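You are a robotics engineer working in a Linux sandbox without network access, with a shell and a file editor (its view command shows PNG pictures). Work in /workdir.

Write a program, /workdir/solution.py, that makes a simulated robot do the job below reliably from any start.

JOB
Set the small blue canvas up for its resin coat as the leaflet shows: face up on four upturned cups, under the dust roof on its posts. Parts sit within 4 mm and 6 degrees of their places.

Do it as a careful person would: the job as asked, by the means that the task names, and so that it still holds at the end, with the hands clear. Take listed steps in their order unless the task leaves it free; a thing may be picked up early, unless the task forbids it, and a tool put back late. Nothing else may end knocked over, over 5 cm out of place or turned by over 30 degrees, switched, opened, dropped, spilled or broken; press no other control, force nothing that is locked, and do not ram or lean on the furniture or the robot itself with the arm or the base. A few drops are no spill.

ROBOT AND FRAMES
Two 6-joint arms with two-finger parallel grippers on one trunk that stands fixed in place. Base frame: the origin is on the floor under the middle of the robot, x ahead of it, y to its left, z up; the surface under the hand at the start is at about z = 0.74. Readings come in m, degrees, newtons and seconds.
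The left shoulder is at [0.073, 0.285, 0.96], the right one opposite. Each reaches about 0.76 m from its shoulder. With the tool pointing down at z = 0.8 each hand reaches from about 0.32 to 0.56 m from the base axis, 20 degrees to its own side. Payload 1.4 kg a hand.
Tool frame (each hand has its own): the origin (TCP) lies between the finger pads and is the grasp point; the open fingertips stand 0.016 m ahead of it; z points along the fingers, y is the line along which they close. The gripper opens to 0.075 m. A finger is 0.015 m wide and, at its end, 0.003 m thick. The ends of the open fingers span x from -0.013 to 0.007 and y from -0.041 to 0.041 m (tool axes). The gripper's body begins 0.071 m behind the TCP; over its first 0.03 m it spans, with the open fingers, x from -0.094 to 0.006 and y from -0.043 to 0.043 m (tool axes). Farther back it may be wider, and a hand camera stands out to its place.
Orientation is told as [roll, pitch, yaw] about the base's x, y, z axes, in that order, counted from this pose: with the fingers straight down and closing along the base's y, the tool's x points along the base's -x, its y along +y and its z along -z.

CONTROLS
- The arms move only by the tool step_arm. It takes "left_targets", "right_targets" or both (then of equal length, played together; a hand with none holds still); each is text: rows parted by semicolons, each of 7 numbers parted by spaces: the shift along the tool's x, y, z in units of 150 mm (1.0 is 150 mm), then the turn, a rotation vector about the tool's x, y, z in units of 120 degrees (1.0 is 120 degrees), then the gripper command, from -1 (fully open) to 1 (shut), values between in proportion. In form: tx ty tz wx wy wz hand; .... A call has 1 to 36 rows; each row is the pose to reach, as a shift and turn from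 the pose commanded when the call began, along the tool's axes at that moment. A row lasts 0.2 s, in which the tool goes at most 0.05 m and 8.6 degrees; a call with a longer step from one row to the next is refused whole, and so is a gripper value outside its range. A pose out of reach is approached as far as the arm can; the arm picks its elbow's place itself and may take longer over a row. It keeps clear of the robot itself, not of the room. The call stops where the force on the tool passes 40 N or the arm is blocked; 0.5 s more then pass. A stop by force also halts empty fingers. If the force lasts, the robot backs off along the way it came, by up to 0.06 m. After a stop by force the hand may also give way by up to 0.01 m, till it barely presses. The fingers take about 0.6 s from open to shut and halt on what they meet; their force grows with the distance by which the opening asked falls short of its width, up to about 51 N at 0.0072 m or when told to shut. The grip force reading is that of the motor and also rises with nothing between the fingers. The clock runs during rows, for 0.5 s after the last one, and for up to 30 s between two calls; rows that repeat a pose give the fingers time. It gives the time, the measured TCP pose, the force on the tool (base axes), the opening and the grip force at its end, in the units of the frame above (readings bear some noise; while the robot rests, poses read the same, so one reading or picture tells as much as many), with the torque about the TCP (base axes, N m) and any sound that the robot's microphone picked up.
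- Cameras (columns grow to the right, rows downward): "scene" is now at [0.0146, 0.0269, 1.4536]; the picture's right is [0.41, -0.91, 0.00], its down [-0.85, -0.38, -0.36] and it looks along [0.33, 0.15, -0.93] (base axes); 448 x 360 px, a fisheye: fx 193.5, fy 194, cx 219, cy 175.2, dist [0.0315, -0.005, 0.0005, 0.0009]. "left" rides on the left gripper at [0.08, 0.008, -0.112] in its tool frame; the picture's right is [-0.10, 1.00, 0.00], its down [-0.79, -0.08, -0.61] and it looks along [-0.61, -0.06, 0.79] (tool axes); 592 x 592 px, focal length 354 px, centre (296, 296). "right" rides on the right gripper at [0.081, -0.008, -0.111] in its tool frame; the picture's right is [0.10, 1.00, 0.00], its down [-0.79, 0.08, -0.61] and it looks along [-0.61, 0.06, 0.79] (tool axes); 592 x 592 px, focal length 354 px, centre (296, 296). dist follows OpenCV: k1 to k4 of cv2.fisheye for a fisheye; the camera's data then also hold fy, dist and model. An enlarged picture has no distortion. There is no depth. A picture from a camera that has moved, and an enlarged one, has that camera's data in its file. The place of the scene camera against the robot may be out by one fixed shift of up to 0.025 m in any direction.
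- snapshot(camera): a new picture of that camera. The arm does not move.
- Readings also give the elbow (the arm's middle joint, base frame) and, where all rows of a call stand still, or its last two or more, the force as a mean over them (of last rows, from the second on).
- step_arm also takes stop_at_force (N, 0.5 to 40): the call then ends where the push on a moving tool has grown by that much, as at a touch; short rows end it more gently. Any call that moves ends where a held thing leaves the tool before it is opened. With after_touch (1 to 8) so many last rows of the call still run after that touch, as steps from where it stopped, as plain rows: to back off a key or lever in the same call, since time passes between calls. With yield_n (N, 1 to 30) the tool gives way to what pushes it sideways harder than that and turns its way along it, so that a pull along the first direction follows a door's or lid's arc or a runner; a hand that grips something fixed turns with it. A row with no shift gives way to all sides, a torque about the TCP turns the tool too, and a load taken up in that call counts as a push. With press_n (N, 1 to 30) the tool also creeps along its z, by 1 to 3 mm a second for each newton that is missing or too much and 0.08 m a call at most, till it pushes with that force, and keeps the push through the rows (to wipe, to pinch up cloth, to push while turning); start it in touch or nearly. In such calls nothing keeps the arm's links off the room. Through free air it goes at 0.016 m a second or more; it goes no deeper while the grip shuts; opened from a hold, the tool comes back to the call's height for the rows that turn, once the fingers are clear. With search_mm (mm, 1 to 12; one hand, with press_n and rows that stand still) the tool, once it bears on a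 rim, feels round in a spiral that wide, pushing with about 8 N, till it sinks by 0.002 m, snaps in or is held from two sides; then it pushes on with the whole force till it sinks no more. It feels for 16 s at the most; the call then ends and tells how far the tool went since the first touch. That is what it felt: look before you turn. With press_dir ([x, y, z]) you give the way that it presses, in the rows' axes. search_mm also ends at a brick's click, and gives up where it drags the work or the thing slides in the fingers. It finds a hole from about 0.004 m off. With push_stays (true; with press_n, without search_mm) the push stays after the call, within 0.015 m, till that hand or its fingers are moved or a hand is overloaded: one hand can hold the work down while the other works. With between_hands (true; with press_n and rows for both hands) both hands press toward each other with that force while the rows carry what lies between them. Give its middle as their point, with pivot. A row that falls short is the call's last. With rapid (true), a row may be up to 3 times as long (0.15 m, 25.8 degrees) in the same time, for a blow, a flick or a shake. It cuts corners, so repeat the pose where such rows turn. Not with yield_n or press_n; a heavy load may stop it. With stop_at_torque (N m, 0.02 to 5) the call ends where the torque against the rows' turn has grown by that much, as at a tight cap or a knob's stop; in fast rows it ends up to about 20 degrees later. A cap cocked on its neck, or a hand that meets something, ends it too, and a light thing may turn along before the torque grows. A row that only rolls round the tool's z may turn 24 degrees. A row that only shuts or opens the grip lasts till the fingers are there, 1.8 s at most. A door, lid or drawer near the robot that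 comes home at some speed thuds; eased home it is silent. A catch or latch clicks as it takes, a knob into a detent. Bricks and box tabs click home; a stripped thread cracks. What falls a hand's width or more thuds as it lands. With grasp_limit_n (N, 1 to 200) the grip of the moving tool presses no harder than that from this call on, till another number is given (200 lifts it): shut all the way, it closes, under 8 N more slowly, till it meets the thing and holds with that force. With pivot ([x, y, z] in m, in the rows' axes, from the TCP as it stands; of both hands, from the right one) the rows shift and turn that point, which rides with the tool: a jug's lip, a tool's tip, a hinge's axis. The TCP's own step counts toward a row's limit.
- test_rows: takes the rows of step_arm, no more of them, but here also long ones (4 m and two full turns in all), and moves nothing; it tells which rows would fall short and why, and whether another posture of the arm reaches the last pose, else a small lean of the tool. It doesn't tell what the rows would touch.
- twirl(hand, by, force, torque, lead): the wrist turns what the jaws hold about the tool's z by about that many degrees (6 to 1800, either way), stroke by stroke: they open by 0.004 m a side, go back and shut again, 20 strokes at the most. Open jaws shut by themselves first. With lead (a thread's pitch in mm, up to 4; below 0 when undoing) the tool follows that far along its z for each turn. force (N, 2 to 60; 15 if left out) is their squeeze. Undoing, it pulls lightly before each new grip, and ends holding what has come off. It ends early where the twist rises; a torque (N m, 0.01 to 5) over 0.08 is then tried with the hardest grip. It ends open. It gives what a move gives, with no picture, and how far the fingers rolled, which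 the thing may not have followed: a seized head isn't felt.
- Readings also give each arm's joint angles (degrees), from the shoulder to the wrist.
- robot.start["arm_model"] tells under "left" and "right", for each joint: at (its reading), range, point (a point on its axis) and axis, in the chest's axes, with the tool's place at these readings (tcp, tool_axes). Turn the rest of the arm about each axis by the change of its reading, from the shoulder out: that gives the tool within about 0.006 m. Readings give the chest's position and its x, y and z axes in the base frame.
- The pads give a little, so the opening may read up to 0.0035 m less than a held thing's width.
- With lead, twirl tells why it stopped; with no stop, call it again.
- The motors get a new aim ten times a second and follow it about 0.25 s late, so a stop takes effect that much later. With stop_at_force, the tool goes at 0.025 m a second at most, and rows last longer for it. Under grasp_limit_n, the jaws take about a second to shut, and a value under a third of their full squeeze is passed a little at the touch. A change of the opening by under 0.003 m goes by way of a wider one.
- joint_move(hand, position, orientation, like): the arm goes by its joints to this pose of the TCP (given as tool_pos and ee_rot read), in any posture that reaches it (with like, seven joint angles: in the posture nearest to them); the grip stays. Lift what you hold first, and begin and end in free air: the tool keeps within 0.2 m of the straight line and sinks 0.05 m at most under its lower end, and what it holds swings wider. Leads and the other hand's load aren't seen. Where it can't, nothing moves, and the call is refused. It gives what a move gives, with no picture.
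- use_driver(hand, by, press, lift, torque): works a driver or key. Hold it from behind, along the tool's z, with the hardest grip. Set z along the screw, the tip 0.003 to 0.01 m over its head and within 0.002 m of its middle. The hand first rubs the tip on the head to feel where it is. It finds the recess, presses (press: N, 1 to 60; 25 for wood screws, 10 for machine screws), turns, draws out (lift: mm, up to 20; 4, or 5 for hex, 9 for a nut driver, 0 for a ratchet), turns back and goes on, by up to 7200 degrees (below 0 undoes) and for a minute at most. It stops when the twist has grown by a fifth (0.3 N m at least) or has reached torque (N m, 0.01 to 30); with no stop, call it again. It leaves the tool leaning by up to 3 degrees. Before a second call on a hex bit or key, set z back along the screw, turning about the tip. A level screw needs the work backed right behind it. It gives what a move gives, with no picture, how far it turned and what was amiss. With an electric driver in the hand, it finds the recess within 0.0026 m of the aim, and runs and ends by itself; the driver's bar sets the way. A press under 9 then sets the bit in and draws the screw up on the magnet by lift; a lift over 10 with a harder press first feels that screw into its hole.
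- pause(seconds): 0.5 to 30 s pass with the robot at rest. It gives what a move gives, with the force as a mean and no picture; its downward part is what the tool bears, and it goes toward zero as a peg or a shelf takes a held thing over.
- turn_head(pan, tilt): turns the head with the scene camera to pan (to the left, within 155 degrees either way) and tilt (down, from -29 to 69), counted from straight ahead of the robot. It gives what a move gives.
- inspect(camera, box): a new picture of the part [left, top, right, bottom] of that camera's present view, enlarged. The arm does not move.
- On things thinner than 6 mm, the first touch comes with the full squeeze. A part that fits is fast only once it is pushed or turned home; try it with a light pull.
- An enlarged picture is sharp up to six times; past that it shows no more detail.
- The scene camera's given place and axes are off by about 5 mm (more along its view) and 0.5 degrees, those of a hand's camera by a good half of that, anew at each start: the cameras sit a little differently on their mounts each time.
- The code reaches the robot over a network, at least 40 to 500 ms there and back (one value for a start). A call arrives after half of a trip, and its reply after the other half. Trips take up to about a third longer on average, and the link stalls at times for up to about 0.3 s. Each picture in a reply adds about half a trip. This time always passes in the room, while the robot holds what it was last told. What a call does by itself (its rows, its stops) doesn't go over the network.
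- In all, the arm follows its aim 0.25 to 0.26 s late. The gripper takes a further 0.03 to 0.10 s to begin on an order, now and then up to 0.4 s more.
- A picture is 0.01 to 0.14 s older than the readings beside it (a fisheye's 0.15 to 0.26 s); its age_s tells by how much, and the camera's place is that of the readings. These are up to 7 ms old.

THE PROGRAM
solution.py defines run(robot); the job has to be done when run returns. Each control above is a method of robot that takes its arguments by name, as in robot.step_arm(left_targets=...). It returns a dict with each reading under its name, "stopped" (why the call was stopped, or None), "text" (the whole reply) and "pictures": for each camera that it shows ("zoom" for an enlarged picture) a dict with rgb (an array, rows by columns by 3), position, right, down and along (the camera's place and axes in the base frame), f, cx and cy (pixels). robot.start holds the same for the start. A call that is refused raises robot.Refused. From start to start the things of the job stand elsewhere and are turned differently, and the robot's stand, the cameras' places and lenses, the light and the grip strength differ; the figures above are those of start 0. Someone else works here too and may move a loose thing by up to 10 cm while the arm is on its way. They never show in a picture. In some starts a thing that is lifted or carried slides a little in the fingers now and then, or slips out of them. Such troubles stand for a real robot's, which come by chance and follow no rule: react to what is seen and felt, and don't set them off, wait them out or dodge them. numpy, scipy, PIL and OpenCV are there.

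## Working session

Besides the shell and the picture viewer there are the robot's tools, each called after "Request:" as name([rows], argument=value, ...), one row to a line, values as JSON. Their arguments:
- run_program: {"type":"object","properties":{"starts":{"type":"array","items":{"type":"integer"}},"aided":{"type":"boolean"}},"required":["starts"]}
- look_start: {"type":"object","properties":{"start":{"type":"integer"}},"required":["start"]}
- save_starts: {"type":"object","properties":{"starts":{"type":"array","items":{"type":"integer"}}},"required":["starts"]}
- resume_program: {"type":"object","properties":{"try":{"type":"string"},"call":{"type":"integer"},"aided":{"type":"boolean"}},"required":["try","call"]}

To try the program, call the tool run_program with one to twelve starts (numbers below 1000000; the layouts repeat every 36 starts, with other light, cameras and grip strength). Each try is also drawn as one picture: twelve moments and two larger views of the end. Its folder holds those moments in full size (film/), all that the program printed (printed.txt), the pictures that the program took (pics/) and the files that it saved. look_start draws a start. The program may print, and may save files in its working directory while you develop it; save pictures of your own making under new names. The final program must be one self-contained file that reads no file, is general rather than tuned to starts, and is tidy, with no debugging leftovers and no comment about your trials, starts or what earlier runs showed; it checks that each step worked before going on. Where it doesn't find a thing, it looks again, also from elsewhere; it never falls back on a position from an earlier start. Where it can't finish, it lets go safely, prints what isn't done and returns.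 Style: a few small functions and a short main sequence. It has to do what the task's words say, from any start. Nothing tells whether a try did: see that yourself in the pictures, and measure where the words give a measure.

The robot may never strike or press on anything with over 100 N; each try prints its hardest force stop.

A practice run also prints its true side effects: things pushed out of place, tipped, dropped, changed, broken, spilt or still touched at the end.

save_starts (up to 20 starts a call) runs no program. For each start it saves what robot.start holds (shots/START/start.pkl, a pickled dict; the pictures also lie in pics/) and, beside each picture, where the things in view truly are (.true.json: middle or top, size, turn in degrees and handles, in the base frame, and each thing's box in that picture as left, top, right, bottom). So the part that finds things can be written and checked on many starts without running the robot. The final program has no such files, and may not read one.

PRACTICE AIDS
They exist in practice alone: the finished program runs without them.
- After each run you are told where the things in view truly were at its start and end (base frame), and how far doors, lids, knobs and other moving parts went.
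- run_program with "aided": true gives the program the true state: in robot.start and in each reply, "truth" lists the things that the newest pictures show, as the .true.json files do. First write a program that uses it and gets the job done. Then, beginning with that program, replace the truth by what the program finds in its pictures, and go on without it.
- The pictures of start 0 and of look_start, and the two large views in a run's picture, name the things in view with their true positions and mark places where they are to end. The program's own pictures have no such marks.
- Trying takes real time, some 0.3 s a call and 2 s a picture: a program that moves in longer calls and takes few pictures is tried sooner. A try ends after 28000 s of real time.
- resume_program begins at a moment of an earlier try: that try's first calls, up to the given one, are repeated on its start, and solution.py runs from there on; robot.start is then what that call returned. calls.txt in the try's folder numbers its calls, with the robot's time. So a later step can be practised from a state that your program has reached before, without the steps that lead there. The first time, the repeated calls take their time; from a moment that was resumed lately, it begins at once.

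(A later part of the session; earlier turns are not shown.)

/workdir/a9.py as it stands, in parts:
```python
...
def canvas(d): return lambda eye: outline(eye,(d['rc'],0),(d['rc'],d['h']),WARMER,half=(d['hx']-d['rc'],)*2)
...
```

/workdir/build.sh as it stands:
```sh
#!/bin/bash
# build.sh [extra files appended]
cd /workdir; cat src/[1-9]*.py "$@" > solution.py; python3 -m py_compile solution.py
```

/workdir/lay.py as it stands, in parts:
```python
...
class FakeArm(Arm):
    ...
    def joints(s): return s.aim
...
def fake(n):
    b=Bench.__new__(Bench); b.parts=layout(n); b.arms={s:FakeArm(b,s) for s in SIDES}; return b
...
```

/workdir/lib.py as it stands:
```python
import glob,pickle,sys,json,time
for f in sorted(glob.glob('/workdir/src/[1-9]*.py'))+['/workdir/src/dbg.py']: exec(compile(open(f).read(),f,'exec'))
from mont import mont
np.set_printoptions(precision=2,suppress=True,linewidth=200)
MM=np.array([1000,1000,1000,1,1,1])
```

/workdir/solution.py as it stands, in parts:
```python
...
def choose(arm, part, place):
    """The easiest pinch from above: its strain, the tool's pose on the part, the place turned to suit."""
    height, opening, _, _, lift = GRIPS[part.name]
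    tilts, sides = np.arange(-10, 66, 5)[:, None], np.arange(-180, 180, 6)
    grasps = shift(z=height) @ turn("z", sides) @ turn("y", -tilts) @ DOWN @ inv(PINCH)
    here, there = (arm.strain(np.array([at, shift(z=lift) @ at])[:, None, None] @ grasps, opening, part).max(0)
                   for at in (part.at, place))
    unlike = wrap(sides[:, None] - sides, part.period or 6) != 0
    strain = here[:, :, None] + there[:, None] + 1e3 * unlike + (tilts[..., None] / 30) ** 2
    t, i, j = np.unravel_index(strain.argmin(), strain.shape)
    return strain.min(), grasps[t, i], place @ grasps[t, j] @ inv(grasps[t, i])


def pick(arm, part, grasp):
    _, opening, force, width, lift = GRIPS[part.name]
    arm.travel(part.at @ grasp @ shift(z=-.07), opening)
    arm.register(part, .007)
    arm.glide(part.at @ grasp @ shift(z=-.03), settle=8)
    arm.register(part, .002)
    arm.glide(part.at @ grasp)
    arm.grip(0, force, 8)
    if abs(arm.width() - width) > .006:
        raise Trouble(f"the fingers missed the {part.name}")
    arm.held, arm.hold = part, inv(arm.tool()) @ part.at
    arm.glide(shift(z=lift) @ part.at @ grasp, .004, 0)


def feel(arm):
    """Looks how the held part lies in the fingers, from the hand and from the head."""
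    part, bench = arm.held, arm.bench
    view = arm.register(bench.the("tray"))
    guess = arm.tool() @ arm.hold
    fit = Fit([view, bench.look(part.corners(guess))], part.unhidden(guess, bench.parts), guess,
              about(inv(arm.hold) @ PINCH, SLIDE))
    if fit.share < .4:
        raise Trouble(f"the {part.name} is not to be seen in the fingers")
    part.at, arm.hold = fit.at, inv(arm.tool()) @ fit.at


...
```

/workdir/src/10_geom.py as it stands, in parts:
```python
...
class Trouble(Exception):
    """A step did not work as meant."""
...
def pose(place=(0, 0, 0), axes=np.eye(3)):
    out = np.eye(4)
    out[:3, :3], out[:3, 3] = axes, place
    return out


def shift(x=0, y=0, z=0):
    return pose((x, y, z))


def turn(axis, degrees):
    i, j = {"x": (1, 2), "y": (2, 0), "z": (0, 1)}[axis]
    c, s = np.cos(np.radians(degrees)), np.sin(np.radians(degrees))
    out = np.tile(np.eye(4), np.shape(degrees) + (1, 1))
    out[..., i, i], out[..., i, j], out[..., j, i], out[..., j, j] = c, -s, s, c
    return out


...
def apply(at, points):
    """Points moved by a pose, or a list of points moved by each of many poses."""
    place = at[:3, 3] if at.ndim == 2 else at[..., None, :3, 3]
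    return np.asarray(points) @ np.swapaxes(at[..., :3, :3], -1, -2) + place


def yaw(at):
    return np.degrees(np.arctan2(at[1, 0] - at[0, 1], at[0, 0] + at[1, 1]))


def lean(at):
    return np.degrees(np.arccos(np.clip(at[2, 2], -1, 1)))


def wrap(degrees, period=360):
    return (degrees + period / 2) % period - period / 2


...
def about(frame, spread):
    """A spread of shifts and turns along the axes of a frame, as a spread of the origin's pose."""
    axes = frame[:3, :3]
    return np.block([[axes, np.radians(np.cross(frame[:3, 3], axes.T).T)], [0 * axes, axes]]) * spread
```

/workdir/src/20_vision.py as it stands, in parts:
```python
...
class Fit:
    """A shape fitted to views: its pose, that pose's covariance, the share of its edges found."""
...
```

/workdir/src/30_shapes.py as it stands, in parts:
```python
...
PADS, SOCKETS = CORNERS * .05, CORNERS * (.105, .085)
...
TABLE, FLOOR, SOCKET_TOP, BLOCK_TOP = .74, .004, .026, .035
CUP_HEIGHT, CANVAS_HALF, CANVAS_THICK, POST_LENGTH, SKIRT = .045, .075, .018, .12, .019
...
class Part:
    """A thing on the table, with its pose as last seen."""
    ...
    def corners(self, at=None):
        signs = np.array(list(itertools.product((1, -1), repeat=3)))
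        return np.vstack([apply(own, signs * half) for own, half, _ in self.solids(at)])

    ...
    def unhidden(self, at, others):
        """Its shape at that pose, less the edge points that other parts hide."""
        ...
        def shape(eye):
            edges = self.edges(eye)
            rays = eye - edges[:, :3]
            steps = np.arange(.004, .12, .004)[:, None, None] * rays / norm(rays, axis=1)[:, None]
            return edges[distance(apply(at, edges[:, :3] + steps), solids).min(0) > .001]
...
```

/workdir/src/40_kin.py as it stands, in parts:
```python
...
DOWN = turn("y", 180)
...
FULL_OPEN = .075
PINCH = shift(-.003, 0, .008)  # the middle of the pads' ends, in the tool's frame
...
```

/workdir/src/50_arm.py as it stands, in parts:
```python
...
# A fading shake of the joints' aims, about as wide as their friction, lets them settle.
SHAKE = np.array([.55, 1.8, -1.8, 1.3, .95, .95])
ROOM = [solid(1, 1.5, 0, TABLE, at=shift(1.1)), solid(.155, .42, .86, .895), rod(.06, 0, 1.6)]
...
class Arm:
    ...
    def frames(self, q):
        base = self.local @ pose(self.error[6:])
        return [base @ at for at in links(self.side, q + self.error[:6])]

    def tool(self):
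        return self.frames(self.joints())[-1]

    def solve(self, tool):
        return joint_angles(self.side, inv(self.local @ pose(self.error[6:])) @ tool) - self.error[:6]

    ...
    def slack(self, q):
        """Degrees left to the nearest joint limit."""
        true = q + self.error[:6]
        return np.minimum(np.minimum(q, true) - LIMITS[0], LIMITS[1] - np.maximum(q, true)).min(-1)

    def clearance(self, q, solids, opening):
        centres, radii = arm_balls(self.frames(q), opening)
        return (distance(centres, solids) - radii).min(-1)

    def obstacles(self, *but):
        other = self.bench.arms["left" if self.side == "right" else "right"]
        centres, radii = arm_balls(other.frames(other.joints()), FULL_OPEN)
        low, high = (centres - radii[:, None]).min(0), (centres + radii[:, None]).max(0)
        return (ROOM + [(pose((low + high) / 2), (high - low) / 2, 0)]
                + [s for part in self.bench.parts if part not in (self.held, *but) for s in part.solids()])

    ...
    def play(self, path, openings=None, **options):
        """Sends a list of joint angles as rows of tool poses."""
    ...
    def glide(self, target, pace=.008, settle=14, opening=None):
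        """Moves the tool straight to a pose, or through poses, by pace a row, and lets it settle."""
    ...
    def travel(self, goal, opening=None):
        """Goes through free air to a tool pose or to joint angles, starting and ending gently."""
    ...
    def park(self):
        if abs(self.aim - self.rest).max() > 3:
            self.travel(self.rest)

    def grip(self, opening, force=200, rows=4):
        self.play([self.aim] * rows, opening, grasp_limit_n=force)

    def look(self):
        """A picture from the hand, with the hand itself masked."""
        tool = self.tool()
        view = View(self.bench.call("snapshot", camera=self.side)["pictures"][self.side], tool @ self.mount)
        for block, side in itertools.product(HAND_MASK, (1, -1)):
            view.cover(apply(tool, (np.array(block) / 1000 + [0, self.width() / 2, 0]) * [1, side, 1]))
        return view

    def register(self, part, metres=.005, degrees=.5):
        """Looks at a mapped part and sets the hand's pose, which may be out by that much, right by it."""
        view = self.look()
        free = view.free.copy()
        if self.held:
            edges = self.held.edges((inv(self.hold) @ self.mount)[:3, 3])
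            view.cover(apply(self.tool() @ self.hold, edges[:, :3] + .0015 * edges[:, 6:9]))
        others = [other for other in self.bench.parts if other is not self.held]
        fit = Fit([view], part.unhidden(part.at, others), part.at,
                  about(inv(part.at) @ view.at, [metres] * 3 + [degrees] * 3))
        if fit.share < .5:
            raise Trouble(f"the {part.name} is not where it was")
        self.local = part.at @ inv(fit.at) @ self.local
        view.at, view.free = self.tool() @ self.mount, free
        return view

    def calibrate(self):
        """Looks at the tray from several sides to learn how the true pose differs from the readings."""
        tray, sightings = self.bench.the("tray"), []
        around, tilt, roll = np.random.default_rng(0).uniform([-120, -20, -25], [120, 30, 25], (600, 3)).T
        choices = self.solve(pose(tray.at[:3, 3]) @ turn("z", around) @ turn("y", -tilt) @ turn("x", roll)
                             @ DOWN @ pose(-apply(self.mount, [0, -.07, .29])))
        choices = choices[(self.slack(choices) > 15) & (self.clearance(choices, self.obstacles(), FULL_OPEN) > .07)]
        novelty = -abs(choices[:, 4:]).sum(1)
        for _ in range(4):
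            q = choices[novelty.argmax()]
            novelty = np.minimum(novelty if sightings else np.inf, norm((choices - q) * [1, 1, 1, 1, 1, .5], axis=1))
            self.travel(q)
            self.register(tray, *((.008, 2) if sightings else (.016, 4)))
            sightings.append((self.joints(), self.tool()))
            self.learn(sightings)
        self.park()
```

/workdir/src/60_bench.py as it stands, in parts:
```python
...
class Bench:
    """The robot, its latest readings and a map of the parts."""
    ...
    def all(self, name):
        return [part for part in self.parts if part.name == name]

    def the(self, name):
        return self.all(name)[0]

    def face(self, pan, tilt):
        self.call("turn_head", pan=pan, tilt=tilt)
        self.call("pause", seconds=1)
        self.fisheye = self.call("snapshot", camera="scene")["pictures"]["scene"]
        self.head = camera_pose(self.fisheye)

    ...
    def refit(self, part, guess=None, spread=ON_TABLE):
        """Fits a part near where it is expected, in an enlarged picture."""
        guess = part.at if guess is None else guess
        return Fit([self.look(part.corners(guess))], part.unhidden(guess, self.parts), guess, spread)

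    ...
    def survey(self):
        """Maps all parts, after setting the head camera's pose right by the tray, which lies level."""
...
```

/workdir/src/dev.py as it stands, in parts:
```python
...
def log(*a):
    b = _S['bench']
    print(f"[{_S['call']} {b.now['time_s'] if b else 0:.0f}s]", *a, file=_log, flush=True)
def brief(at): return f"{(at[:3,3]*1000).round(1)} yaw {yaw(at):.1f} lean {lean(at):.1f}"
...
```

```bash
cd /workdir && cp -r src src_ctx2 && python3 - <<'EOF'
import re
p='src/50_arm.py'; s=open(p).read()
s=s.replace("SHAKE = np.array([.55, 1.8","SHAKE = np.array([.7, 1.8")
old=s[s.index("    def register(self"):s.index("    def calibrate")]
new='''    def register(self, part, metres=.005, degrees=.5):
        """Looks at a mapped part and sets the hand's pose, which may be out by that much, right by it."""
        view = self.look()
        fit = Fit([view], part.unhidden(part.at, self.bench.parts), part.at,
                  about(inv(part.at) @ view.at, [metres] * 3 + [degrees] * 3))
        if fit.share < .5:
            raise Trouble(f"the {part.name} is not where it was")
        self.local = part.at @ inv(fit.at) @ self.local
        view.at = self.tool() @ self.mount
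        return view

'''
s=s.replace(old,new); open(p,'w').write(s)
p='src/30_shapes.py'; s=open(p).read()
s=s.replace("np.arange(.004, .12, .004)","np.arange(.004, .2, .004)")
open(p,'w').write(s)
EOF
cat > src/70_handle.py <<'EOF'


# ---------------------------------------------------------------- picking and placing

# name: height of the pinch, opening on the way, grip force, width when held, lift that frees it
GRIPS = {"cup": (.033, .07, 10, .044, .025), "post": (.098, .036, 60, .012, .045),
         "roof": (.042, .06, 60, .028, .03), "canvas": (.009, FULL_OPEN, 30, CANVAS_THICK, .03)}
SLIDE = [.003, .001, .003, 1.5, 5, 1.5]  # how a held part may lie off, in the tool's axes


def choose(arm, part, place):
    """The easiest pinch from above: its strain, the tool's pose on the part, the place turned to suit."""
    height, opening, _, _, lift = GRIPS[part.name]
    tilts, sides = np.arange(-10, 66, 5)[:, None], np.arange(-180, 180, 6)
    grasps = shift(z=height) @ turn("z", sides) @ turn("y", -tilts) @ DOWN @ inv(PINCH)
    here, there = (arm.strain(np.array([at, shift(z=lift) @ at])[:, None, None] @ grasps, opening, part).max(0)
                   for at in (part.at, place))
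    unlike = wrap(sides[:, None] - sides, part.period or 6) != 0
    strain = here[:, :, None] + there[:, None] + 1e3 * unlike + (tilts[..., None] / 30) ** 2
    t, i, j = np.unravel_index(strain.argmin(), strain.shape)
    return strain.min(), grasps[t, i], place @ grasps[t, j] @ inv(grasps[t, i])


def take(arm, part, grasp):
    """Shuts the fingers on a part and lifts it free."""
    _, _, force, width, lift = GRIPS[part.name]
    arm.grip(0, force, 8)
    if abs(arm.width() - width) > .006:
        raise Trouble(f"the fingers missed the {part.name}")
    arm.held, arm.hold = part, inv(arm.tool()) @ part.at
    arm.glide(shift(z=lift) @ part.at @ grasp, .003, 2)


def pick(arm, part, grasp):
    arm.travel(part.at @ grasp @ shift(z=-.07), GRIPS[part.name][1])
    arm.register(part, .007)
    arm.glide(part.at @ grasp @ shift(z=-.03), settle=8)
    arm.register(part, .002)
    arm.glide(part.at @ grasp)
    take(arm, part, grasp)


def feel(arm):
    """Looks how the held part lies in the fingers and over the tray, from the head and from the hand."""
    part, bench, tray = arm.held, arm.bench, arm.bench.the("tray")
    views = [] if part.period else [arm.register(tray)]
    guess = arm.tool() @ arm.hold
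    views.append(bench.look(part.corners(guess)))
    spread = about(inv(arm.hold) @ PINCH, np.maximum(SLIDE, .004 * bool(part.period)))
    fit = Fit(views, part.unhidden(guess, bench.parts), guess, spread)
    if fit.share < .4:
        raise Trouble(f"the {part.name} is not to be seen in the fingers")
    part.at, arm.hold = fit.at, inv(arm.tool()) @ fit.at


def sinking(arm):
    """Where the held part's foot goes for each metre that the shoulder alone lowers it, and the turn needed."""
    q = arm.joints()
    step = ((arm.frames(q + [0, .1, 0, 0, 0, 0])[-1] - arm.frames(q)[-1]) @ arm.hold)[:3, 3]
    return step / -step[2], .1 / -step[2]


def align(arm, place, above, tolerance, way=lambda: np.array([0, 0, -1])):
    """Brings the held part by sight to where that way down leads to its place."""
    lead = np.zeros(3)
    for attempt in range(10):
        arm.glide(shift(*lead - way() * above) @ place @ inv(arm.hold), settle=18)
        feel(arm)
        miss = (arm.held.at - place)[:3, 3]
        miss = miss + way() * miss[2]
        log('   miss', miss * 1000, 'lead', lead * 1000)
        if norm(miss) < tolerance * (1 + attempt / 10):
            break
        lead -= .3 * miss
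    return shift(*lead)


def release(arm, opening):
    arm.held = None
    arm.grip(opening)
    arm.glide(arm.frames(arm.aim)[-1] @ shift(z=-.045), settle=0)


def carry(arm, place, above):
    arm.travel(shift(z=above) @ place @ inv(arm.hold))
    feel(arm)


def set_down(arm, part, place):
    _, grasp, place = choose(arm, part, place)
    pick(arm, part, grasp)
    above = .012 + SKIRT * (part.name == "roof")
    carry(arm, place, above + .025)
    lead = align(arm, place, above, .002)
    arm.glide(lead @ place @ inv(arm.hold), .002, 8)
    log('sunk to', brief(part.at))
    release(arm, GRIPS[part.name][1])


def enter(arm, mouth):
    """Lowers a post into a socket's mouth by the shoulder alone, while friction holds the other joints still."""
    for _ in range(12):
        arm.play([arm.aim + [0, .002 * sinking(arm)[1], 0, 0, 0, 0]])
        log('   foot', (arm.held.at - mouth)[:3, 3] * 1000)
        if arm.held.at[2, 3] < mouth[2, 3] - .003:
            return True
    return False


def plant(arm, post, place):
    _, grasp, place = choose(arm, post, place)
    pick(arm, post, grasp)
    mouth = shift(z=SOCKET_TOP - FLOOR - .0015) @ place
    carry(arm, mouth, .035)
    for _ in range(5):
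        align(arm, mouth, .01, .0008, lambda: sinking(arm)[0])
        if enter(arm, mouth):
            break
    else:
        raise Trouble("a post does not enter its socket")
    arm.glide(place @ inv(arm.hold), .002, 8)
    feel(arm)
    release(arm, GRIPS["post"][1])


def stations(at, pitch, pivot):
    """The canvas's pose as if held, with a finger before its edge, under it, and with it tipped about pivot."""
    def tipped(x):
        return at @ shift(x) @ turn("y", pitch) @ shift(-x)
    under = shift(z=-.007) @ tipped(-CANVAS_HALF) @ shift(z=(FULL_OPEN - CANVAS_THICK) / 2)
    return np.array([under @ shift(-.04), under, tipped(pivot)])


def choose_edge(arm, canvas, ends):
    """The easiest pinch on an edge, and the stations of the flattest pitch at each end of the way."""
    slants, pitches = np.arange(-30, 31, 7.5)[:, None], np.arange(4, 50, 3.)
    grasps = (shift(.011 - CANVAS_HALF, 0, CANVAS_THICK / 2) @ turn("z", slants) @ turn("y", 90)
              @ turn("z", np.array([90, -90])) @ inv(PINCH)).reshape(-1, 4, 4)
    total, options = np.repeat(slants / 20, 2) ** 2, []
    for (at, pivot), scale in zip(ends, (14, 8)):
        ways = np.concatenate([stations(at @ turn("z", edge), pitches, pivot) for edge in range(0, 360, 90)], 1)
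        strain = arm.strain(ways[:, :, None] @ grasps, FULL_OPEN, canvas).max(0)
        strain += np.tile(pitches / scale, 4)[:, None] ** 2
        total = total + strain.min(0)
        options.append(ways[:, strain.argmin(0)])
    return grasps[total.argmin()], [ways[:, total.argmin()] for ways in options]


def lay(arm, canvas, place):
    grasp, (start, end) = choose_edge(arm, canvas, [(canvas.at, .05), (place, .069)])
    arm.travel(shift(z=.02) @ start[0] @ grasp, FULL_OPEN)
    arm.register(canvas, .006, 1)
    arm.glide(start[0] @ grasp)
    arm.register(canvas, .003)
    arm.glide(start[1] @ grasp, .005, 8)
    arm.bench.refit(canvas)
    arm.grip(0, 8, 10)
    arm.bench.refit(canvas, spread=[.005] * 3 + [5] * 3)
    arm.glide(start[2] @ grasp, .003, 4)
    canvas.at = start[2]
    take(arm, canvas, grasp)
    feel(arm)
    carry(arm, end[2], .035)
    lead = align(arm, end[2], .01, .0015)
    arm.glide(lead @ end[2] @ inv(arm.hold), .002, 10)
    feel(arm)
    arm.held = None
    arm.grip(np.linspace(CANVAS_THICK, FULL_OPEN, 14), rows=14)
    for station in end[1::-1]:
        arm.glide(lead @ station @ inv(arm.hold), .004, 2)
    canvas.at = place
EOF
cat > src/t_all.py <<'EOF'

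def run(robot):
    b=Bench(robot)
    for arm in b.arms.values():
        arm.travel(arm.rest)
    b.face(-10,58)
    pickle.dump(_S['truth'],open('truth0.pkl','wb'))
    b.survey()
    arm=b.arms['right']; tray=b.the('tray'); cv=b.the('canvas')
    for a in b.arms.values(): a.calibrate()
    far=lambda p:-norm(apply(tray.at,p)[:2]-[.06,-.3])
    for name,spots,fn in (('cup',np.c_[PADS,[FLOOR]*4],set_down),('canvas',[(0,0,FLOOR+CUP_HEIGHT)],lay),('post',np.c_[SOCKETS,[FLOOR]*4],plant),('roof',[(0,0,FLOOR+POST_LENGTH-SKIRT)],set_down)):
        for part,p in zip(b.all(name),sorted(spots,key=far)):
            place=tray.at@pose(p)
            if name=='roof': arm=min(b.arms.values(),key=lambda a:choose(a,part,place)[0])
            log('==',name,brief(place))
            fn(arm,part,place)
            arm.park()
            tray.at=b.refit(tray).at
            part.at=b.refit(part,tray.at@pose(p),[.004,.004,.001,1,1,2]).at
EOF
./build.sh src/t_all.py src/dev.py && cat > b2.py <<'EOF'
from lay import *
for n in range(24):
    b=fake(n); tray=b.the('tray'); cv=b.the('canvas'); arm=b.arms['right']
    b.parts=[p for p in b.parts if p.name!='cup']+[Part('cup',tray.at@shift(*c,FLOOR)) for c in PADS]
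    t=time.time()
    g,ends=choose_edge(arm,cv,[(cv.at,.05),(tray.at@shift(z=.049),.069)])
    s=''
    for e in ends:
        q=arm.solve(e@g); s+=f' | a {lean(e[2]):.0f} dir {yaw(e[2]):.0f} q {q[2].round().astype(int)} sl {arm.slack(q).min():.0f} cl {arm.clearance(q,arm.obstacles(cv),FULL_OPEN).min()*1000:.0f}'
    print(n,f'psi {np.degrees(np.arctan2(g[1,2],g[0,2])):.0f}',s,f'{time.time()-t:.1f}s')
EOF
python3 b2.py
```

```text
0 psi -15  | a 43 dir 0 q [  9   4 149 -17 -22 -97] sl 10 cl 10 | a 10 dir 91 q [ 11  52 128 -68  63 -68] sl 12 cl 10 0.5s
1 psi -15  | a 25 dir -6 q [ -8  39 135 -59 -13  91] sl 15 cl 7 | a 22 dir 1 q [ 27  32 147 -61 -38  78] sl 14 cl 15 0.5s
2 psi -7  | a 28 dir -3 q [  19   25  151  -55  -27 -101] sl 11 cl 8 | a 10 dir 87 q [ 15  54 120 -61  63 -69] sl 12 cl 9 0.5s
3 psi -15  | a 22 dir 2 q [ 21  41 136 -62 -33  82] sl 14 cl 8 | a 10 dir 8 q [ 56  55 120 -64 -61  74] sl 15 cl 11 0.5s
4 psi -7  | a 28 dir -4 q [ 46  22 152 -39 -49  57] sl 15 cl 8 | a 13 dir 87 q [ 26  46 143 -78  51 108] sl 1 cl 9 0.5s
5 psi -15  | a 25 dir -2 q [  1  32 148 -65 -17 -91] sl 8 cl 7 | a 10 dir 84 q [  3  54 118 -59  64 -67] sl 11 cl 10 0.5s
6 psi -7  | a 22 dir 0 q [ 22  39 141 -65 -28  81] sl 10 cl 7 | a 10 dir -0 q [ 57  56 113 -57 -63  71] sl 13 cl 13 0.5s
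7 psi -7  | a 34 dir 14 q [ 18  15 152 -44 -11 -92] sl 9 cl 8 | a 10 dir 89 q [ 22  57 113 -61  58 -73] sl 18 cl 11 0.5s
8 psi -15  | a 28 dir 4 q [  4  31 146 -59 -15  90] sl 12 cl 8 | a 16 dir -2 q [ 53  41 131 -43 -65  58] sl 11 cl 14 0.5s
9 psi -15  | a 31 dir 2 q [  22   18  154  -46  -32 -102] sl 9 cl 8 | a 10 dir 92 q [ 19  54 122 -69  56 -73] sl 15 cl 10 0.5s
10 psi -15  | a 19 dir -2 q [ 21  46 132 -65 -37  81] sl 12 cl 8 | a 16 dir 6 q [ 58  47 118 -38 -63  61] sl 13 cl 14 0.5s
11 psi -7  | a 25 dir 0 q [  7  32 148 -64 -14 -93] sl 8 cl 7 | a 13 dir 78 q [  5  48 123 -53  62 -63] sl 13 cl 12 0.5s
12 psi 15  | a 37 dir 0 q [-20  13 153 -33  30 -76] sl 9 cl 9 | a 19 dir 87 q [ 7 57 82 60 71 14] sl 9 cl 13 0.5s
13 psi -7  | a 28 dir 0 q [ 17  25 152 -57 -23 -99] sl 11 cl 8 | a 10 dir 90 q [ 19  53 123 -65  61 -70] sl 14 cl 11 0.5s
14 psi -15  | a 25 dir 5 q [ 17  35 145 -63 -26  84] sl 10 cl 8 | a 13 dir 1 q [ 58  49 118 -41 -68  59] sl 8 cl 14 0.4s
15 psi -7  | a 28 dir 2 q [ 13  25 152 -59 -17 -95] sl 11 cl 8 | a 10 dir 91 q [ 16  57 108 -51  65 -66] sl 10 cl 11 0.5s
16 psi -23  | a 25 dir -11 q [-18  39 138 -64 -16  93] sl 10 cl 8 | a 22 dir -2 q [ 26  31 149 -60 -48  75] sl 15 cl 11 0.5s
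17 psi 0  | a 40 dir 1 q [ 12   8 151 -28  -9 -97] sl 9 cl 9 | a 10 dir 85 q [ 21  51 129 -68  63 -70] sl 12 cl 11 0.6s
18 psi -7  | a 31 dir 1 q [ 17  19 155 -50 -21 -99] sl 8 cl 8 | a 10 dir 91 q [ 19  53 121 -62  63 -69] sl 13 cl 11 0.5s
19 psi -15  | a 25 dir 0 q [  3  38 137 -59 -18  89] sl 15 cl 8 | a 13 dir 0 q [ 53  47 129 -55 -65  65] sl 11 cl 10 0.5s
20 psi -15  | a 28 dir -10 q [  7  24 153 -56 -30 -99] sl 10 cl 7 | a 10 dir 82 q [  5  52 128 -70  60 -70] sl 13 cl 10 0.5s
21 psi -15  | a 28 dir 9 q [ 14  25 152 -59 -20 -93] sl 11 cl 7 | a 13 dir 93 q [ 17  45 137 -68  59 -65] sl 14 cl 13 0.5s
22 psi -15  | a 31 dir 5 q [  5  23 153 -56 -15  90] sl 9 cl 9 | a 10 dir 2 q [ 51  52 128 -69 -63  73] sl 13 cl 12 0.5s
23 psi -15  | a 25 dir 0 q [ 12  32 147 -62 -26 -96] sl 12 cl 7 | a 10 dir 85 q [  8  55 117 -62  60 -70] sl 15 cl 10 0.4s
```

Request:
run_program(starts=[2], aided=true)

```text
start 2: the program crashed; ended at 385 s after 165 calls; force stops 0; side effects: coat post is still touched; picture: runs/019_start2/film.png
truly, at the start (base frame, m): drip tray middle [0.429, 0.034, 0.753], turned -3.0 degrees; riser cup middle [0.31, -0.139, 0.762], turned -91.0 degrees; riser cup middle [0.306, -0.259, 0.762], turned -1.0 degrees; riser cup middle [0.336, -0.333, 0.762], turned -14.0 degrees; riser cup middle [0.384, -0.177, 0.762], turned -114.0 degrees; small blue canvas middle [0.521, -0.204, 0.784], turned -93.0 degrees; roof post middle [0.431, -0.337, 0.804], turned -90.0 degrees; roof post middle [0.475, -0.336, 0.804], turned -90.0 degrees; roof post middle [0.519, -0.336, 0.804], turned -90.0 degrees; roof post middle [0.563, -0.336, 0.804], turned -90.0 degrees; dust roof middle [0.422, 0.317, 0.766], turned 167.0 degrees;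 yellow t-shirt middle [0.443, -0.581, 0.766], its own corners (two of the hem, then the upper outer ends) [[0.461, -0.589, 0.741], [0.427, -0.531, 0.741], [0.405, -0.494, 0.745], [0.509, -0.654, 0.741]], the middle of its top edge [0.442, -0.466, 0.741], 24% lying open; canvas block middle [0.521, -0.204, 0.757], turned -93.0 degrees; post holder middle [0.497, -0.336, 0.753], turned -90.0 degrees; coating leaflet middle [0.677, 0.111, 0.873], turned -90.0 degrees
truly, at the end (base frame, m): drip tray middle [0.428, 0.034, 0.753], turned -3.0 degrees; riser cup middle [0.382, 0.085, 0.766], turned -70.0 degrees; riser cup middle [0.48, 0.08, 0.766], turned -3.0 degrees; riser cup middle [0.475, -0.02, 0.766], turned -100.0 degrees; small blue canvas middle [0.405, -0.015, 0.798], turned -3.0 degrees; roof post middle [0.535, 0.11, 0.859], turned -45.0 degrees; roof post middle [0.475, -0.336, 0.804], turned -90.0 degrees; roof post middle [0.519, -0.336, 0.804], turned -90.0 degrees; roof post middle [0.563, -0.336, 0.804], turned -90.0 degrees; dust roof middle [0.422, 0.317, 0.766], turned 167.0 degrees; coating leaflet middle [0.677, 0.111, 0.873], turned -90.0 degrees; canvas block middle [0.524, -0.204, 0.757], turned -94.0 degrees; red tape gun middle [0.445, 0.589, 0.769], turned 10.0 degrees
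truly, parts that move: brown carton right bottom flap turns from 90 (shut) to 0 (open) degrees: -0 at the start, -0 to -0 on the way, -0 at the end
Traceback (most recent call last):
  File "solution.py", line 976, in run
    fn(arm,part,place)
    ~~^^^^^^^^^^^^^^^^
  File "solution.py", line 902, in plant
    carry(arm, mouth, .035)
    ~~~~~^^^^^^^^^^^^^^^^^^
  File "solution.py", line 874, in carry
    feel(arm)
    ~~~~^^^^^
  File "solution.py", line 834, in feel
    views = [] if part.period else [arm.register(tray)]
                                    ~~~~~~~~~~~~^^^^^^
  File "solution.py", line 652, in register
    raise Trouble(f"the {part.name} is not where it was")
<run_path>.Trouble: the tray is not where it was
```

```bash
cd /workdir && sed -n '/== canvas/,$p' runs/019_start2/log.txt | cut -c1-180; grep learn runs/019_start2/log.txt
```

```text
[120 270s] == canvas [426.2  21.4 789.2] yaw 176.9 lean 0.0
[121 276s]  lay/travel r n20 [ 426.9 -208.4  836.7] lag [-3.3 -1.6 -1.4] q [  23   22  159  -59  -29 -102] w 74.6 g 0.0 F [-1.3, 0.2, 3.6]
[122 276s]   fit57 lay/register canvas sh 0.77 n 93 [ 520.8 -203.3  771.5] yaw 87.1 lean 0.2 d [ 1.3 12.6 -3.3] T [521, -204, 775] -93.0 0
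[123 280s]  lay/glide r n18 [ 430.9 -206.5  819.1] lag [0.7 0.3 1. ] q [  25   31  157  -66  -30 -103] w 74.6 g 0.0 F [-0.4, 0.5, 0.3]
[124 280s]   fit58 lay/register canvas sh 0.64 n 110 [ 519.6 -216.7  775.4] yaw 86.7 lean 0.1 d [ 0.2 -0.8  0.6] T [521, -204, 775] -93.0 0
[125 284s]  lay/glide r n16 [ 464.8 -209.7  798. ] lag [-0.7 -0.9 -1.3] q [  22   39  149  -67  -28 -101] w 74.6 g 0.0 F [0.4, 0.4, -0.1]
[126 284s]   fit59 lay/refit canvas sh 0.91 n 135 [ 519.5 -215.9  774.6] yaw 86.7 lean 0.1 d [ 0.  -0.  -0.2] T [521, -204, 775] -93.0 0
[127 291s]  lay/grip r n10 [ 465.  -208.   799.1] lag [-0.4  0.8 -0.3] q [  22   39  149  -66  -28 -102] w 25.5 g 5.1 F [-0.3, -0.3, -1.6]
[128 291s]   fit60 lay/refit canvas sh 0.91 n 142 [ 530.1 -215.7  778.3] yaw 86.4 lean 7.7 d [10.6  0.2  3.5] T [532, -204, 771] -94.0 7
[129 296s]  lay/glide r n18 [ 467.6 -208.4  838.4] lag [ 0.9  0.5 -1.5] q [  22   27  149  -56  -28 -101] w 15.7 g 9.7 F [0.1, -0.3, -1.5]
[130 298s]  take/grip r n8 [ 467.5 -208.2  838.3] lag [ 0.8  0.7 -1.6] q [  22   27  150  -56  -28 -101] w 14.1 g 28.3 F [-0.3, 0.9, -1.9]
[131 301s]  take/glide r n13 [ 461.  -210.2  860.3] lag [-5.7 -1.3 -9.5] q [  22   18  150  -44  -27 -101] w 14.1 g 28.8 F [-1.4, -1.5, -0.9]
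[132 301s]   fit61 lay/feel canvas sh 0.86 n 116 [ 519.2 -217.2  814.1] yaw -3.1 lean 30.9 d [ 2.1  1.3 -3.9] T [524, -205, 779] -93.0 30
[133 307s]  carry/travel r n17 [417.3 -50.  855.9] lag [-1.4 -1.6 -2.7] q [ 14  46 124 -59  63 -68] w 14.1 g 28.8 F [-1.8, -0.3, 0.4]
[134 307s]   fit62 carry/feel canvas sh 0.47 n 84 [423.5  18.4 830.1] yaw 86.1 lean 12.2 d [-2.3 -1.9 -2.1] T [441, 31, 821] -5.0 10
[135 312s]  align/glide r n22 [419.5 -47.9 828.8] lag [-0.6 -1.1 -5.7] q [ 15  53 122 -67  64 -70] w 14.1 g 28.3 F [-1.5, -0.5, 0.2]
[136 312s]   fit63 align/feel canvas sh 0.49 n 87 [429.7  20.2 807.4] yaw 86.5 lean 12.3 d [ 3.9 -0.9  2.7] T [443, 33, 800] -4.0 8
[136 312s]    miss [ 3.5 -2.3  0. ] lead [0. 0. 0.]
[137 317s]  align/glide r n19 [413.4 -46.4 823. ] lag [-1.8 -0.5 -6.7] q [ 15  56 122 -74  64 -74] w 14.1 g 28.2 F [0.5, -0.4, -1.5]
[138 317s]   fit64 align/feel canvas sh 0.65 n 116 [439.7  21.1 798.8] yaw 86.2 lean 7.6 d [16.4 -1.3 -4.7] T [437, 34, 797] -4.0 7
[138 317s]    miss [13.5 -1.4  0. ] lead [-1.1  0.7  0. ]
[139 322s]  align/glide r n21 [392.3 -43.6 829.8] lag [-2.9 -0.6 -8.2] q [ 16  50 128 -67  62 -68] w 14.1 g 28.7 F [0.7, 1.0, -3.5]
[140 322s]   fit65 align/feel canvas sh 0.59 n 106 [419.1  23.5 797.7] yaw 86.9 lean 10.9 d [ 1.3  0.9 -3.9] T [415, 37, 795] -4.0 10
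[140 322s]    miss [-7.1  1.   0. ] lead [-5.1  1.1  0. ]
[141 327s]  align/glide r n19 [393.9 -45.3 834.1] lag [-1.9 -1.1 -7.6] q [ 16  49 128 -66  62 -68] w 14.1 g 28.7 F [-0.7, -0.1, -1.9]
[142 327s]   fit66 align/feel canvas sh 0.59 n 107 [421.4  22.1 801.5] yaw 86.4 lean 11.2 d [ 0.2  0.7 -0.3] T [417, 35, 799] -4.0 10
[142 327s]    miss [-4.8 -0.3  0. ] lead [-3.   0.8  0. ]
[143 332s]  align/glide r n19 [395.3 -45.9 835.2] lag [-1.7 -1.1 -6.6] q [ 16  49 128 -66  62 -69] w 14.1 g 29.1 F [-0.2, 0.5, -2.3]
[144 332s]   fit67 align/feel canvas sh 0.62 n 111 [422.3  21.8 802.4] yaw 86.7 lean 10.9 d [ 0.   0.  -0.3] T [418, 35, 800] -4.0 10
[144 332s]    miss [-3.9 -0.7  0. ] lead [-1.5  0.9  0. ]
[145 336s]  align/glide r n19 [395.1 -45.1 834.2] lag [-3.  -0.6 -8.1] q [ 16  49 128 -66  62 -68] w 14.1 g 28.7 F [0.1, 0.2, -2.1]
[146 336s]   fit68 align/feel canvas sh 0.60 n 107 [421.6  23.2 801.5] yaw 86.8 lean 11.0 d [-0.8  0.8  0.1] T [417, 36, 799] -4.0 10
[146 336s]    miss [-4.6  0.7  0. ] lead [-0.4  1.1  0. ]
[147 341s]  align/glide r n19 [398.1 -45.6 834.2] lag [-1.9 -0.1 -8. ] q [ 16  49 128 -66  62 -68] w 14.1 g 28.3 F [-1.1, 0.2, -1.8]
[148 341s]   fit69 align/feel canvas sh 0.58 n 105 [425.8  21.4 801.8] yaw 86.1 lean 11.0 d [ 0.6 -1.2  0.3] T [421, 35, 799] -4.0 10
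[148 341s]    miss [-0.4 -1.1  0. ] lead [1.  0.9 0. ]
[149 345s]  lay/glide r n16 [399.5 -45.3 825.9] lag [-0.4 -0.9 -6.1] q [ 16  51 126 -67  62 -69] w 14.1 g 29.0 F [0.5, -0.7, -0.9]
[150 345s]   fit70 lay/feel canvas sh 0.59 n 107 [427.1  22.  794. ] yaw 86.6 lean 10.8 d [0.4 0.1 0.2] T [422, 35, 792] -4.0 10
[151 349s]  lay/grip r n14 [399.2 -45.2 827. ] lag [-0.7 -0.8 -5. ] q [ 16  51 126 -67  63 -68] w 75.1 g 0.0 F [-0.2, -0.6, -1.1]
[152 351s]  lay/glide r n4 [399.9 -41.3 822.1] lag [ 0.4  0.4 -5.7] q [ 16  53 125 -70  62 -70] w 75.1 g 0.1 F [1.3, 1.4, -1.6]
[153 354s]  lay/glide r n13 [394.9 -81.6 833.1] lag [-2.4 -0.6 -1.6] q [ 10  48 130 -65  68 -64] w 75.1 g 0.1 F [-1.6, 0.0, 0.6]
[154 360s]  park/travel r n23 [ 125.3 -552.7  997.3] lag [ 4.4  0.2 -6.9] q [-74  -1 101  73   1   0] w 75.1 g 0.0 F [0.7, 1.3, -3.0]
[155 360s]   fit71 run/refit tray sh 0.74 n 296 [426.2  21.5 740.1] yaw 176.9 lean 0.0 d [ 0.   0.1 -0. ] T [428, 34, 740] -3.0 0
[156 360s]   fit72 run/refit canvas sh 0.39 n 77 [437.4   9.1 789.6] yaw 176.5 lean 0.5 d [ 11.2 -12.3   0.5] T [405, -15, 789] -3.0 0
[156 360s] == post [535.7 100.6 744.2] yaw 176.9 lean 0.0
[157 365s]  pick/travel r n15 [ 367.5 -346.4  893.5] lag [-0.8 -4.6  3.6] q [ -6 -18 153  -6   0   1] w 35.9 g 0.0 F [1.8, -0.8, 1.3]
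[158 365s]   fit73 pick/register post sh 0.69 n 36 [ 429.4 -354.3  743.3] yaw -0.1 lean 0.6 d [-0.2 -6.1 -0.7] T [431, -337, 744] -90.0 0
[159 368s]  pick/glide r n14 [ 400.6 -345.3  863.7] lag [ 1.9 -0.3 -0.4] q [ -6  -4 150 -18   1   2] w 35.9 g 0.1 F [2.1, 0.1, -0.4]
[160 368s]   fit74 pick/register post sh 0.88 n 46 [ 428.4 -349.   745.6] yaw 0.0 lean 0.6 d [-1.1 -0.8  1.6] T [431, -337, 744] -90.0 0
[161 373s]  pick/glide r n18 [ 421.3 -346.9  844.9] lag [-0.3  0.5 -0. ] q [ -5   4 148 -23   0   3] w 35.9 g 0.0 F [-1.5, -0.5, 0.7]
[162 376s]  take/grip r n8 [ 421.3 -347.2  844.8] lag [-0.3  0.2 -0.1] q [ -6   4 148 -23   0   3] w 10.6 g 59.9 F [-0.8, 0.8, 1.0]
[163 380s]  take/glide r n18 [ 419.9 -346.4  886.6] lag [-1.7  0.9 -3.3] q [ -5  -4 143  -9   0   3] w 10.6 g 59.6 F [1.1, 0.2, -1.0]
[164 385s]  carry/travel r n17 [527.9  91.  902.5] lag [-1.1 -4.5  2.1] q [41 48 66 15  0  1] w 10.6 g 59.9 F [-6.5, -6.9, -0.3]
[165 385s]   fit75 feel/register tray sh 0.00 n 0 [426.2  21.5 740.1] yaw 176.9 lean 0.0 d [0. 0. 0.] T [428, 34, 740] -3.0 0
[165 385s] TROUBLE the tray is not where it was
[25 42s]   learn left err [ -0.   -0.1  -0.1  -1.5   1.5   2.5 -10.3 -13.4  -0.1]
[27 47s]   learn left err [  0.1   0.2  -0.   -1.8   1.5   2.6 -10.7 -13.5   0.4]
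[29 53s]   learn left err [ -0.   -0.    0.1  -1.7   1.6   2.7  -9.8 -14.    0.1]
[31 57s]   learn left err [  0.    0.1   0.1  -1.8   1.6   2.6 -10.5 -14.3   0.1]
[34 70s]   learn right err [ -0.1   0.    0.1   0.8  -1.   -2.1   0.7 -14.3  -0. ]
[36 74s]   learn right err [ -0.2   0.    0.1   0.9  -1.   -1.9  -0.3 -12.4   0.4]
[38 81s]   learn right err [ -0.2   0.    0.1   0.8  -1.1  -1.8  -0.9 -12.3  -0.2]
[40 84s]   learn right err [ -0.1   0.    0.2   0.7  -1.3  -1.9  -0.6 -12.6  -0. ]
```

```bash
cd /workdir && cd runs/019_start2 && python3 ../../mont.py 3 .75 fit057.jpg fit058.jpg fit060.jpg fit062.jpg fit070.jpg fit072.jpg; ls pics | tail -12; cat ../../mont.py
```

```text
182_zoom.png
188_zoom.json
188_zoom.png
189_zoom.json
189_zoom.png
191_right.json
191_right.png
193_right.json
193_right.png
199_right.json
199_right.png
m.png
import sys
from PIL import Image
def mont(files,out='pics/m.png',cols=3,scale=1):
    ims=[Image.open(f).convert('RGB') if isinstance(f,str) else Image.fromarray(f) for f in files]
    ims=[i.resize((int(i.width*scale),int(i.height*scale)),Image.LANCZOS) for i in ims]
    w=max(i.width for i in ims);h=max(i.height for i in ims)
    cols=min(cols,len(ims))
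    W=Image.new('RGB',(w*cols,h*((len(ims)+cols-1)//cols)))
    for k,i in enumerate(ims): W.paste(i,(w*(k%cols),h*(k//cols)))
    W.save(out)
if __name__=='__main__':
    mont(sys.argv[3:],cols=int(sys.argv[1]),scale=float(sys.argv[2]))
```

View /workdir/pics/m.png

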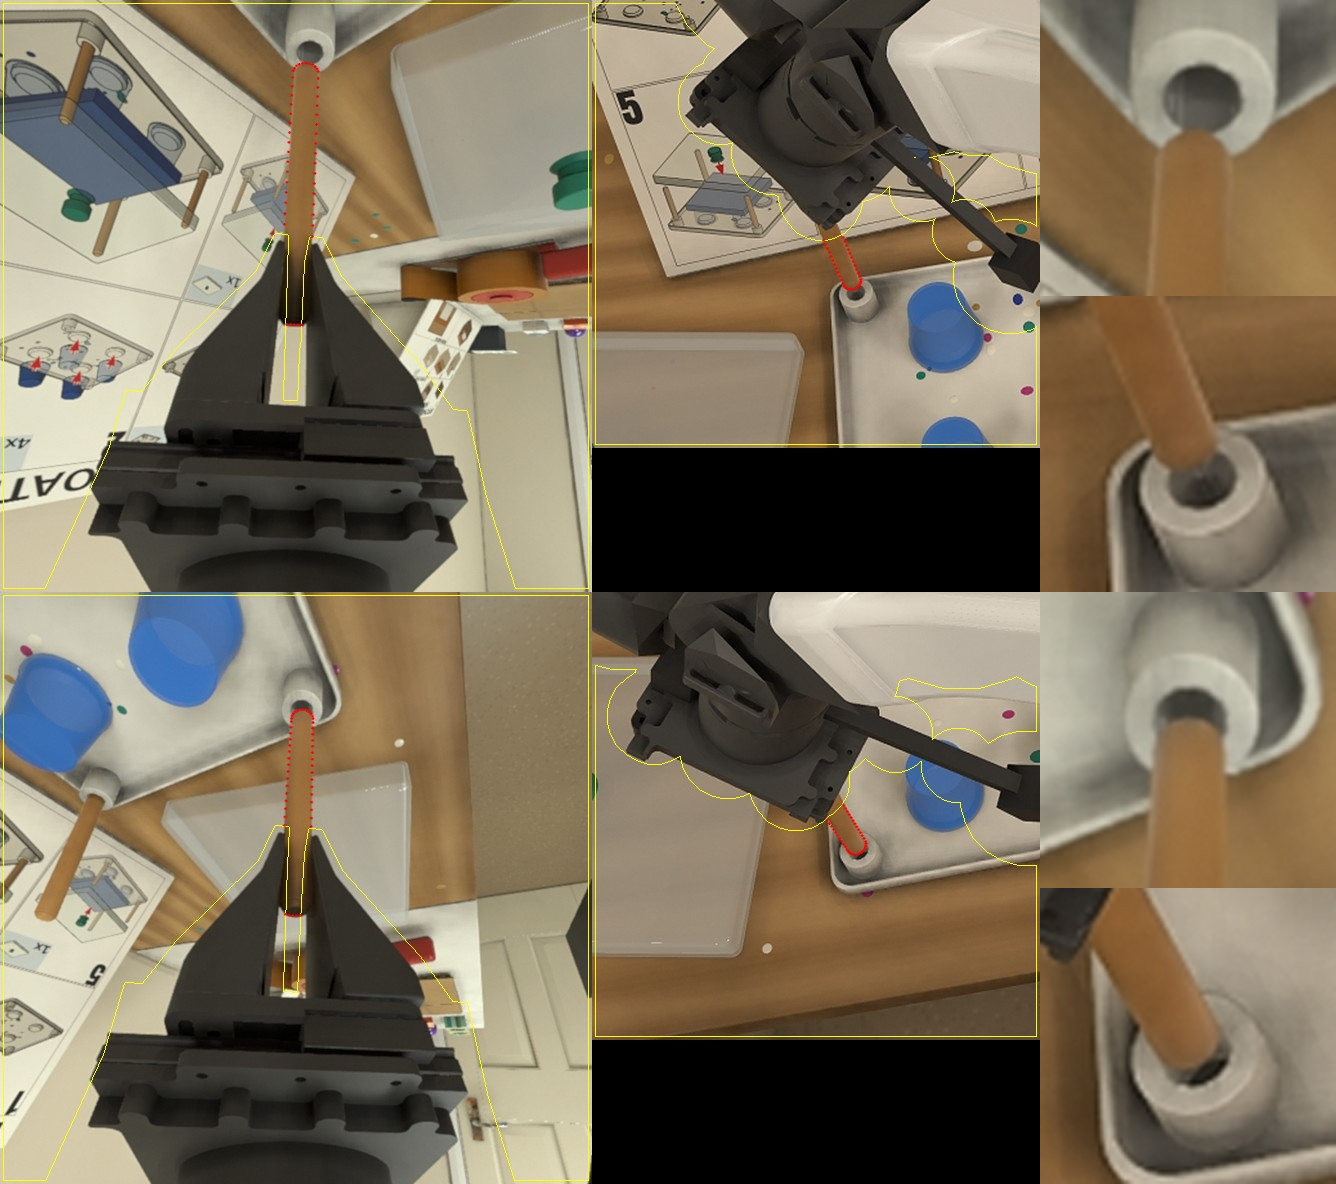

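```bash
cd /workdir && sed -i "s#out='pics/m.png'#out='/workdir/pics/m.png'#" mont.py && cp runs/019_start2/pics/m.png pics/m.png
```

```text
(no output)
```

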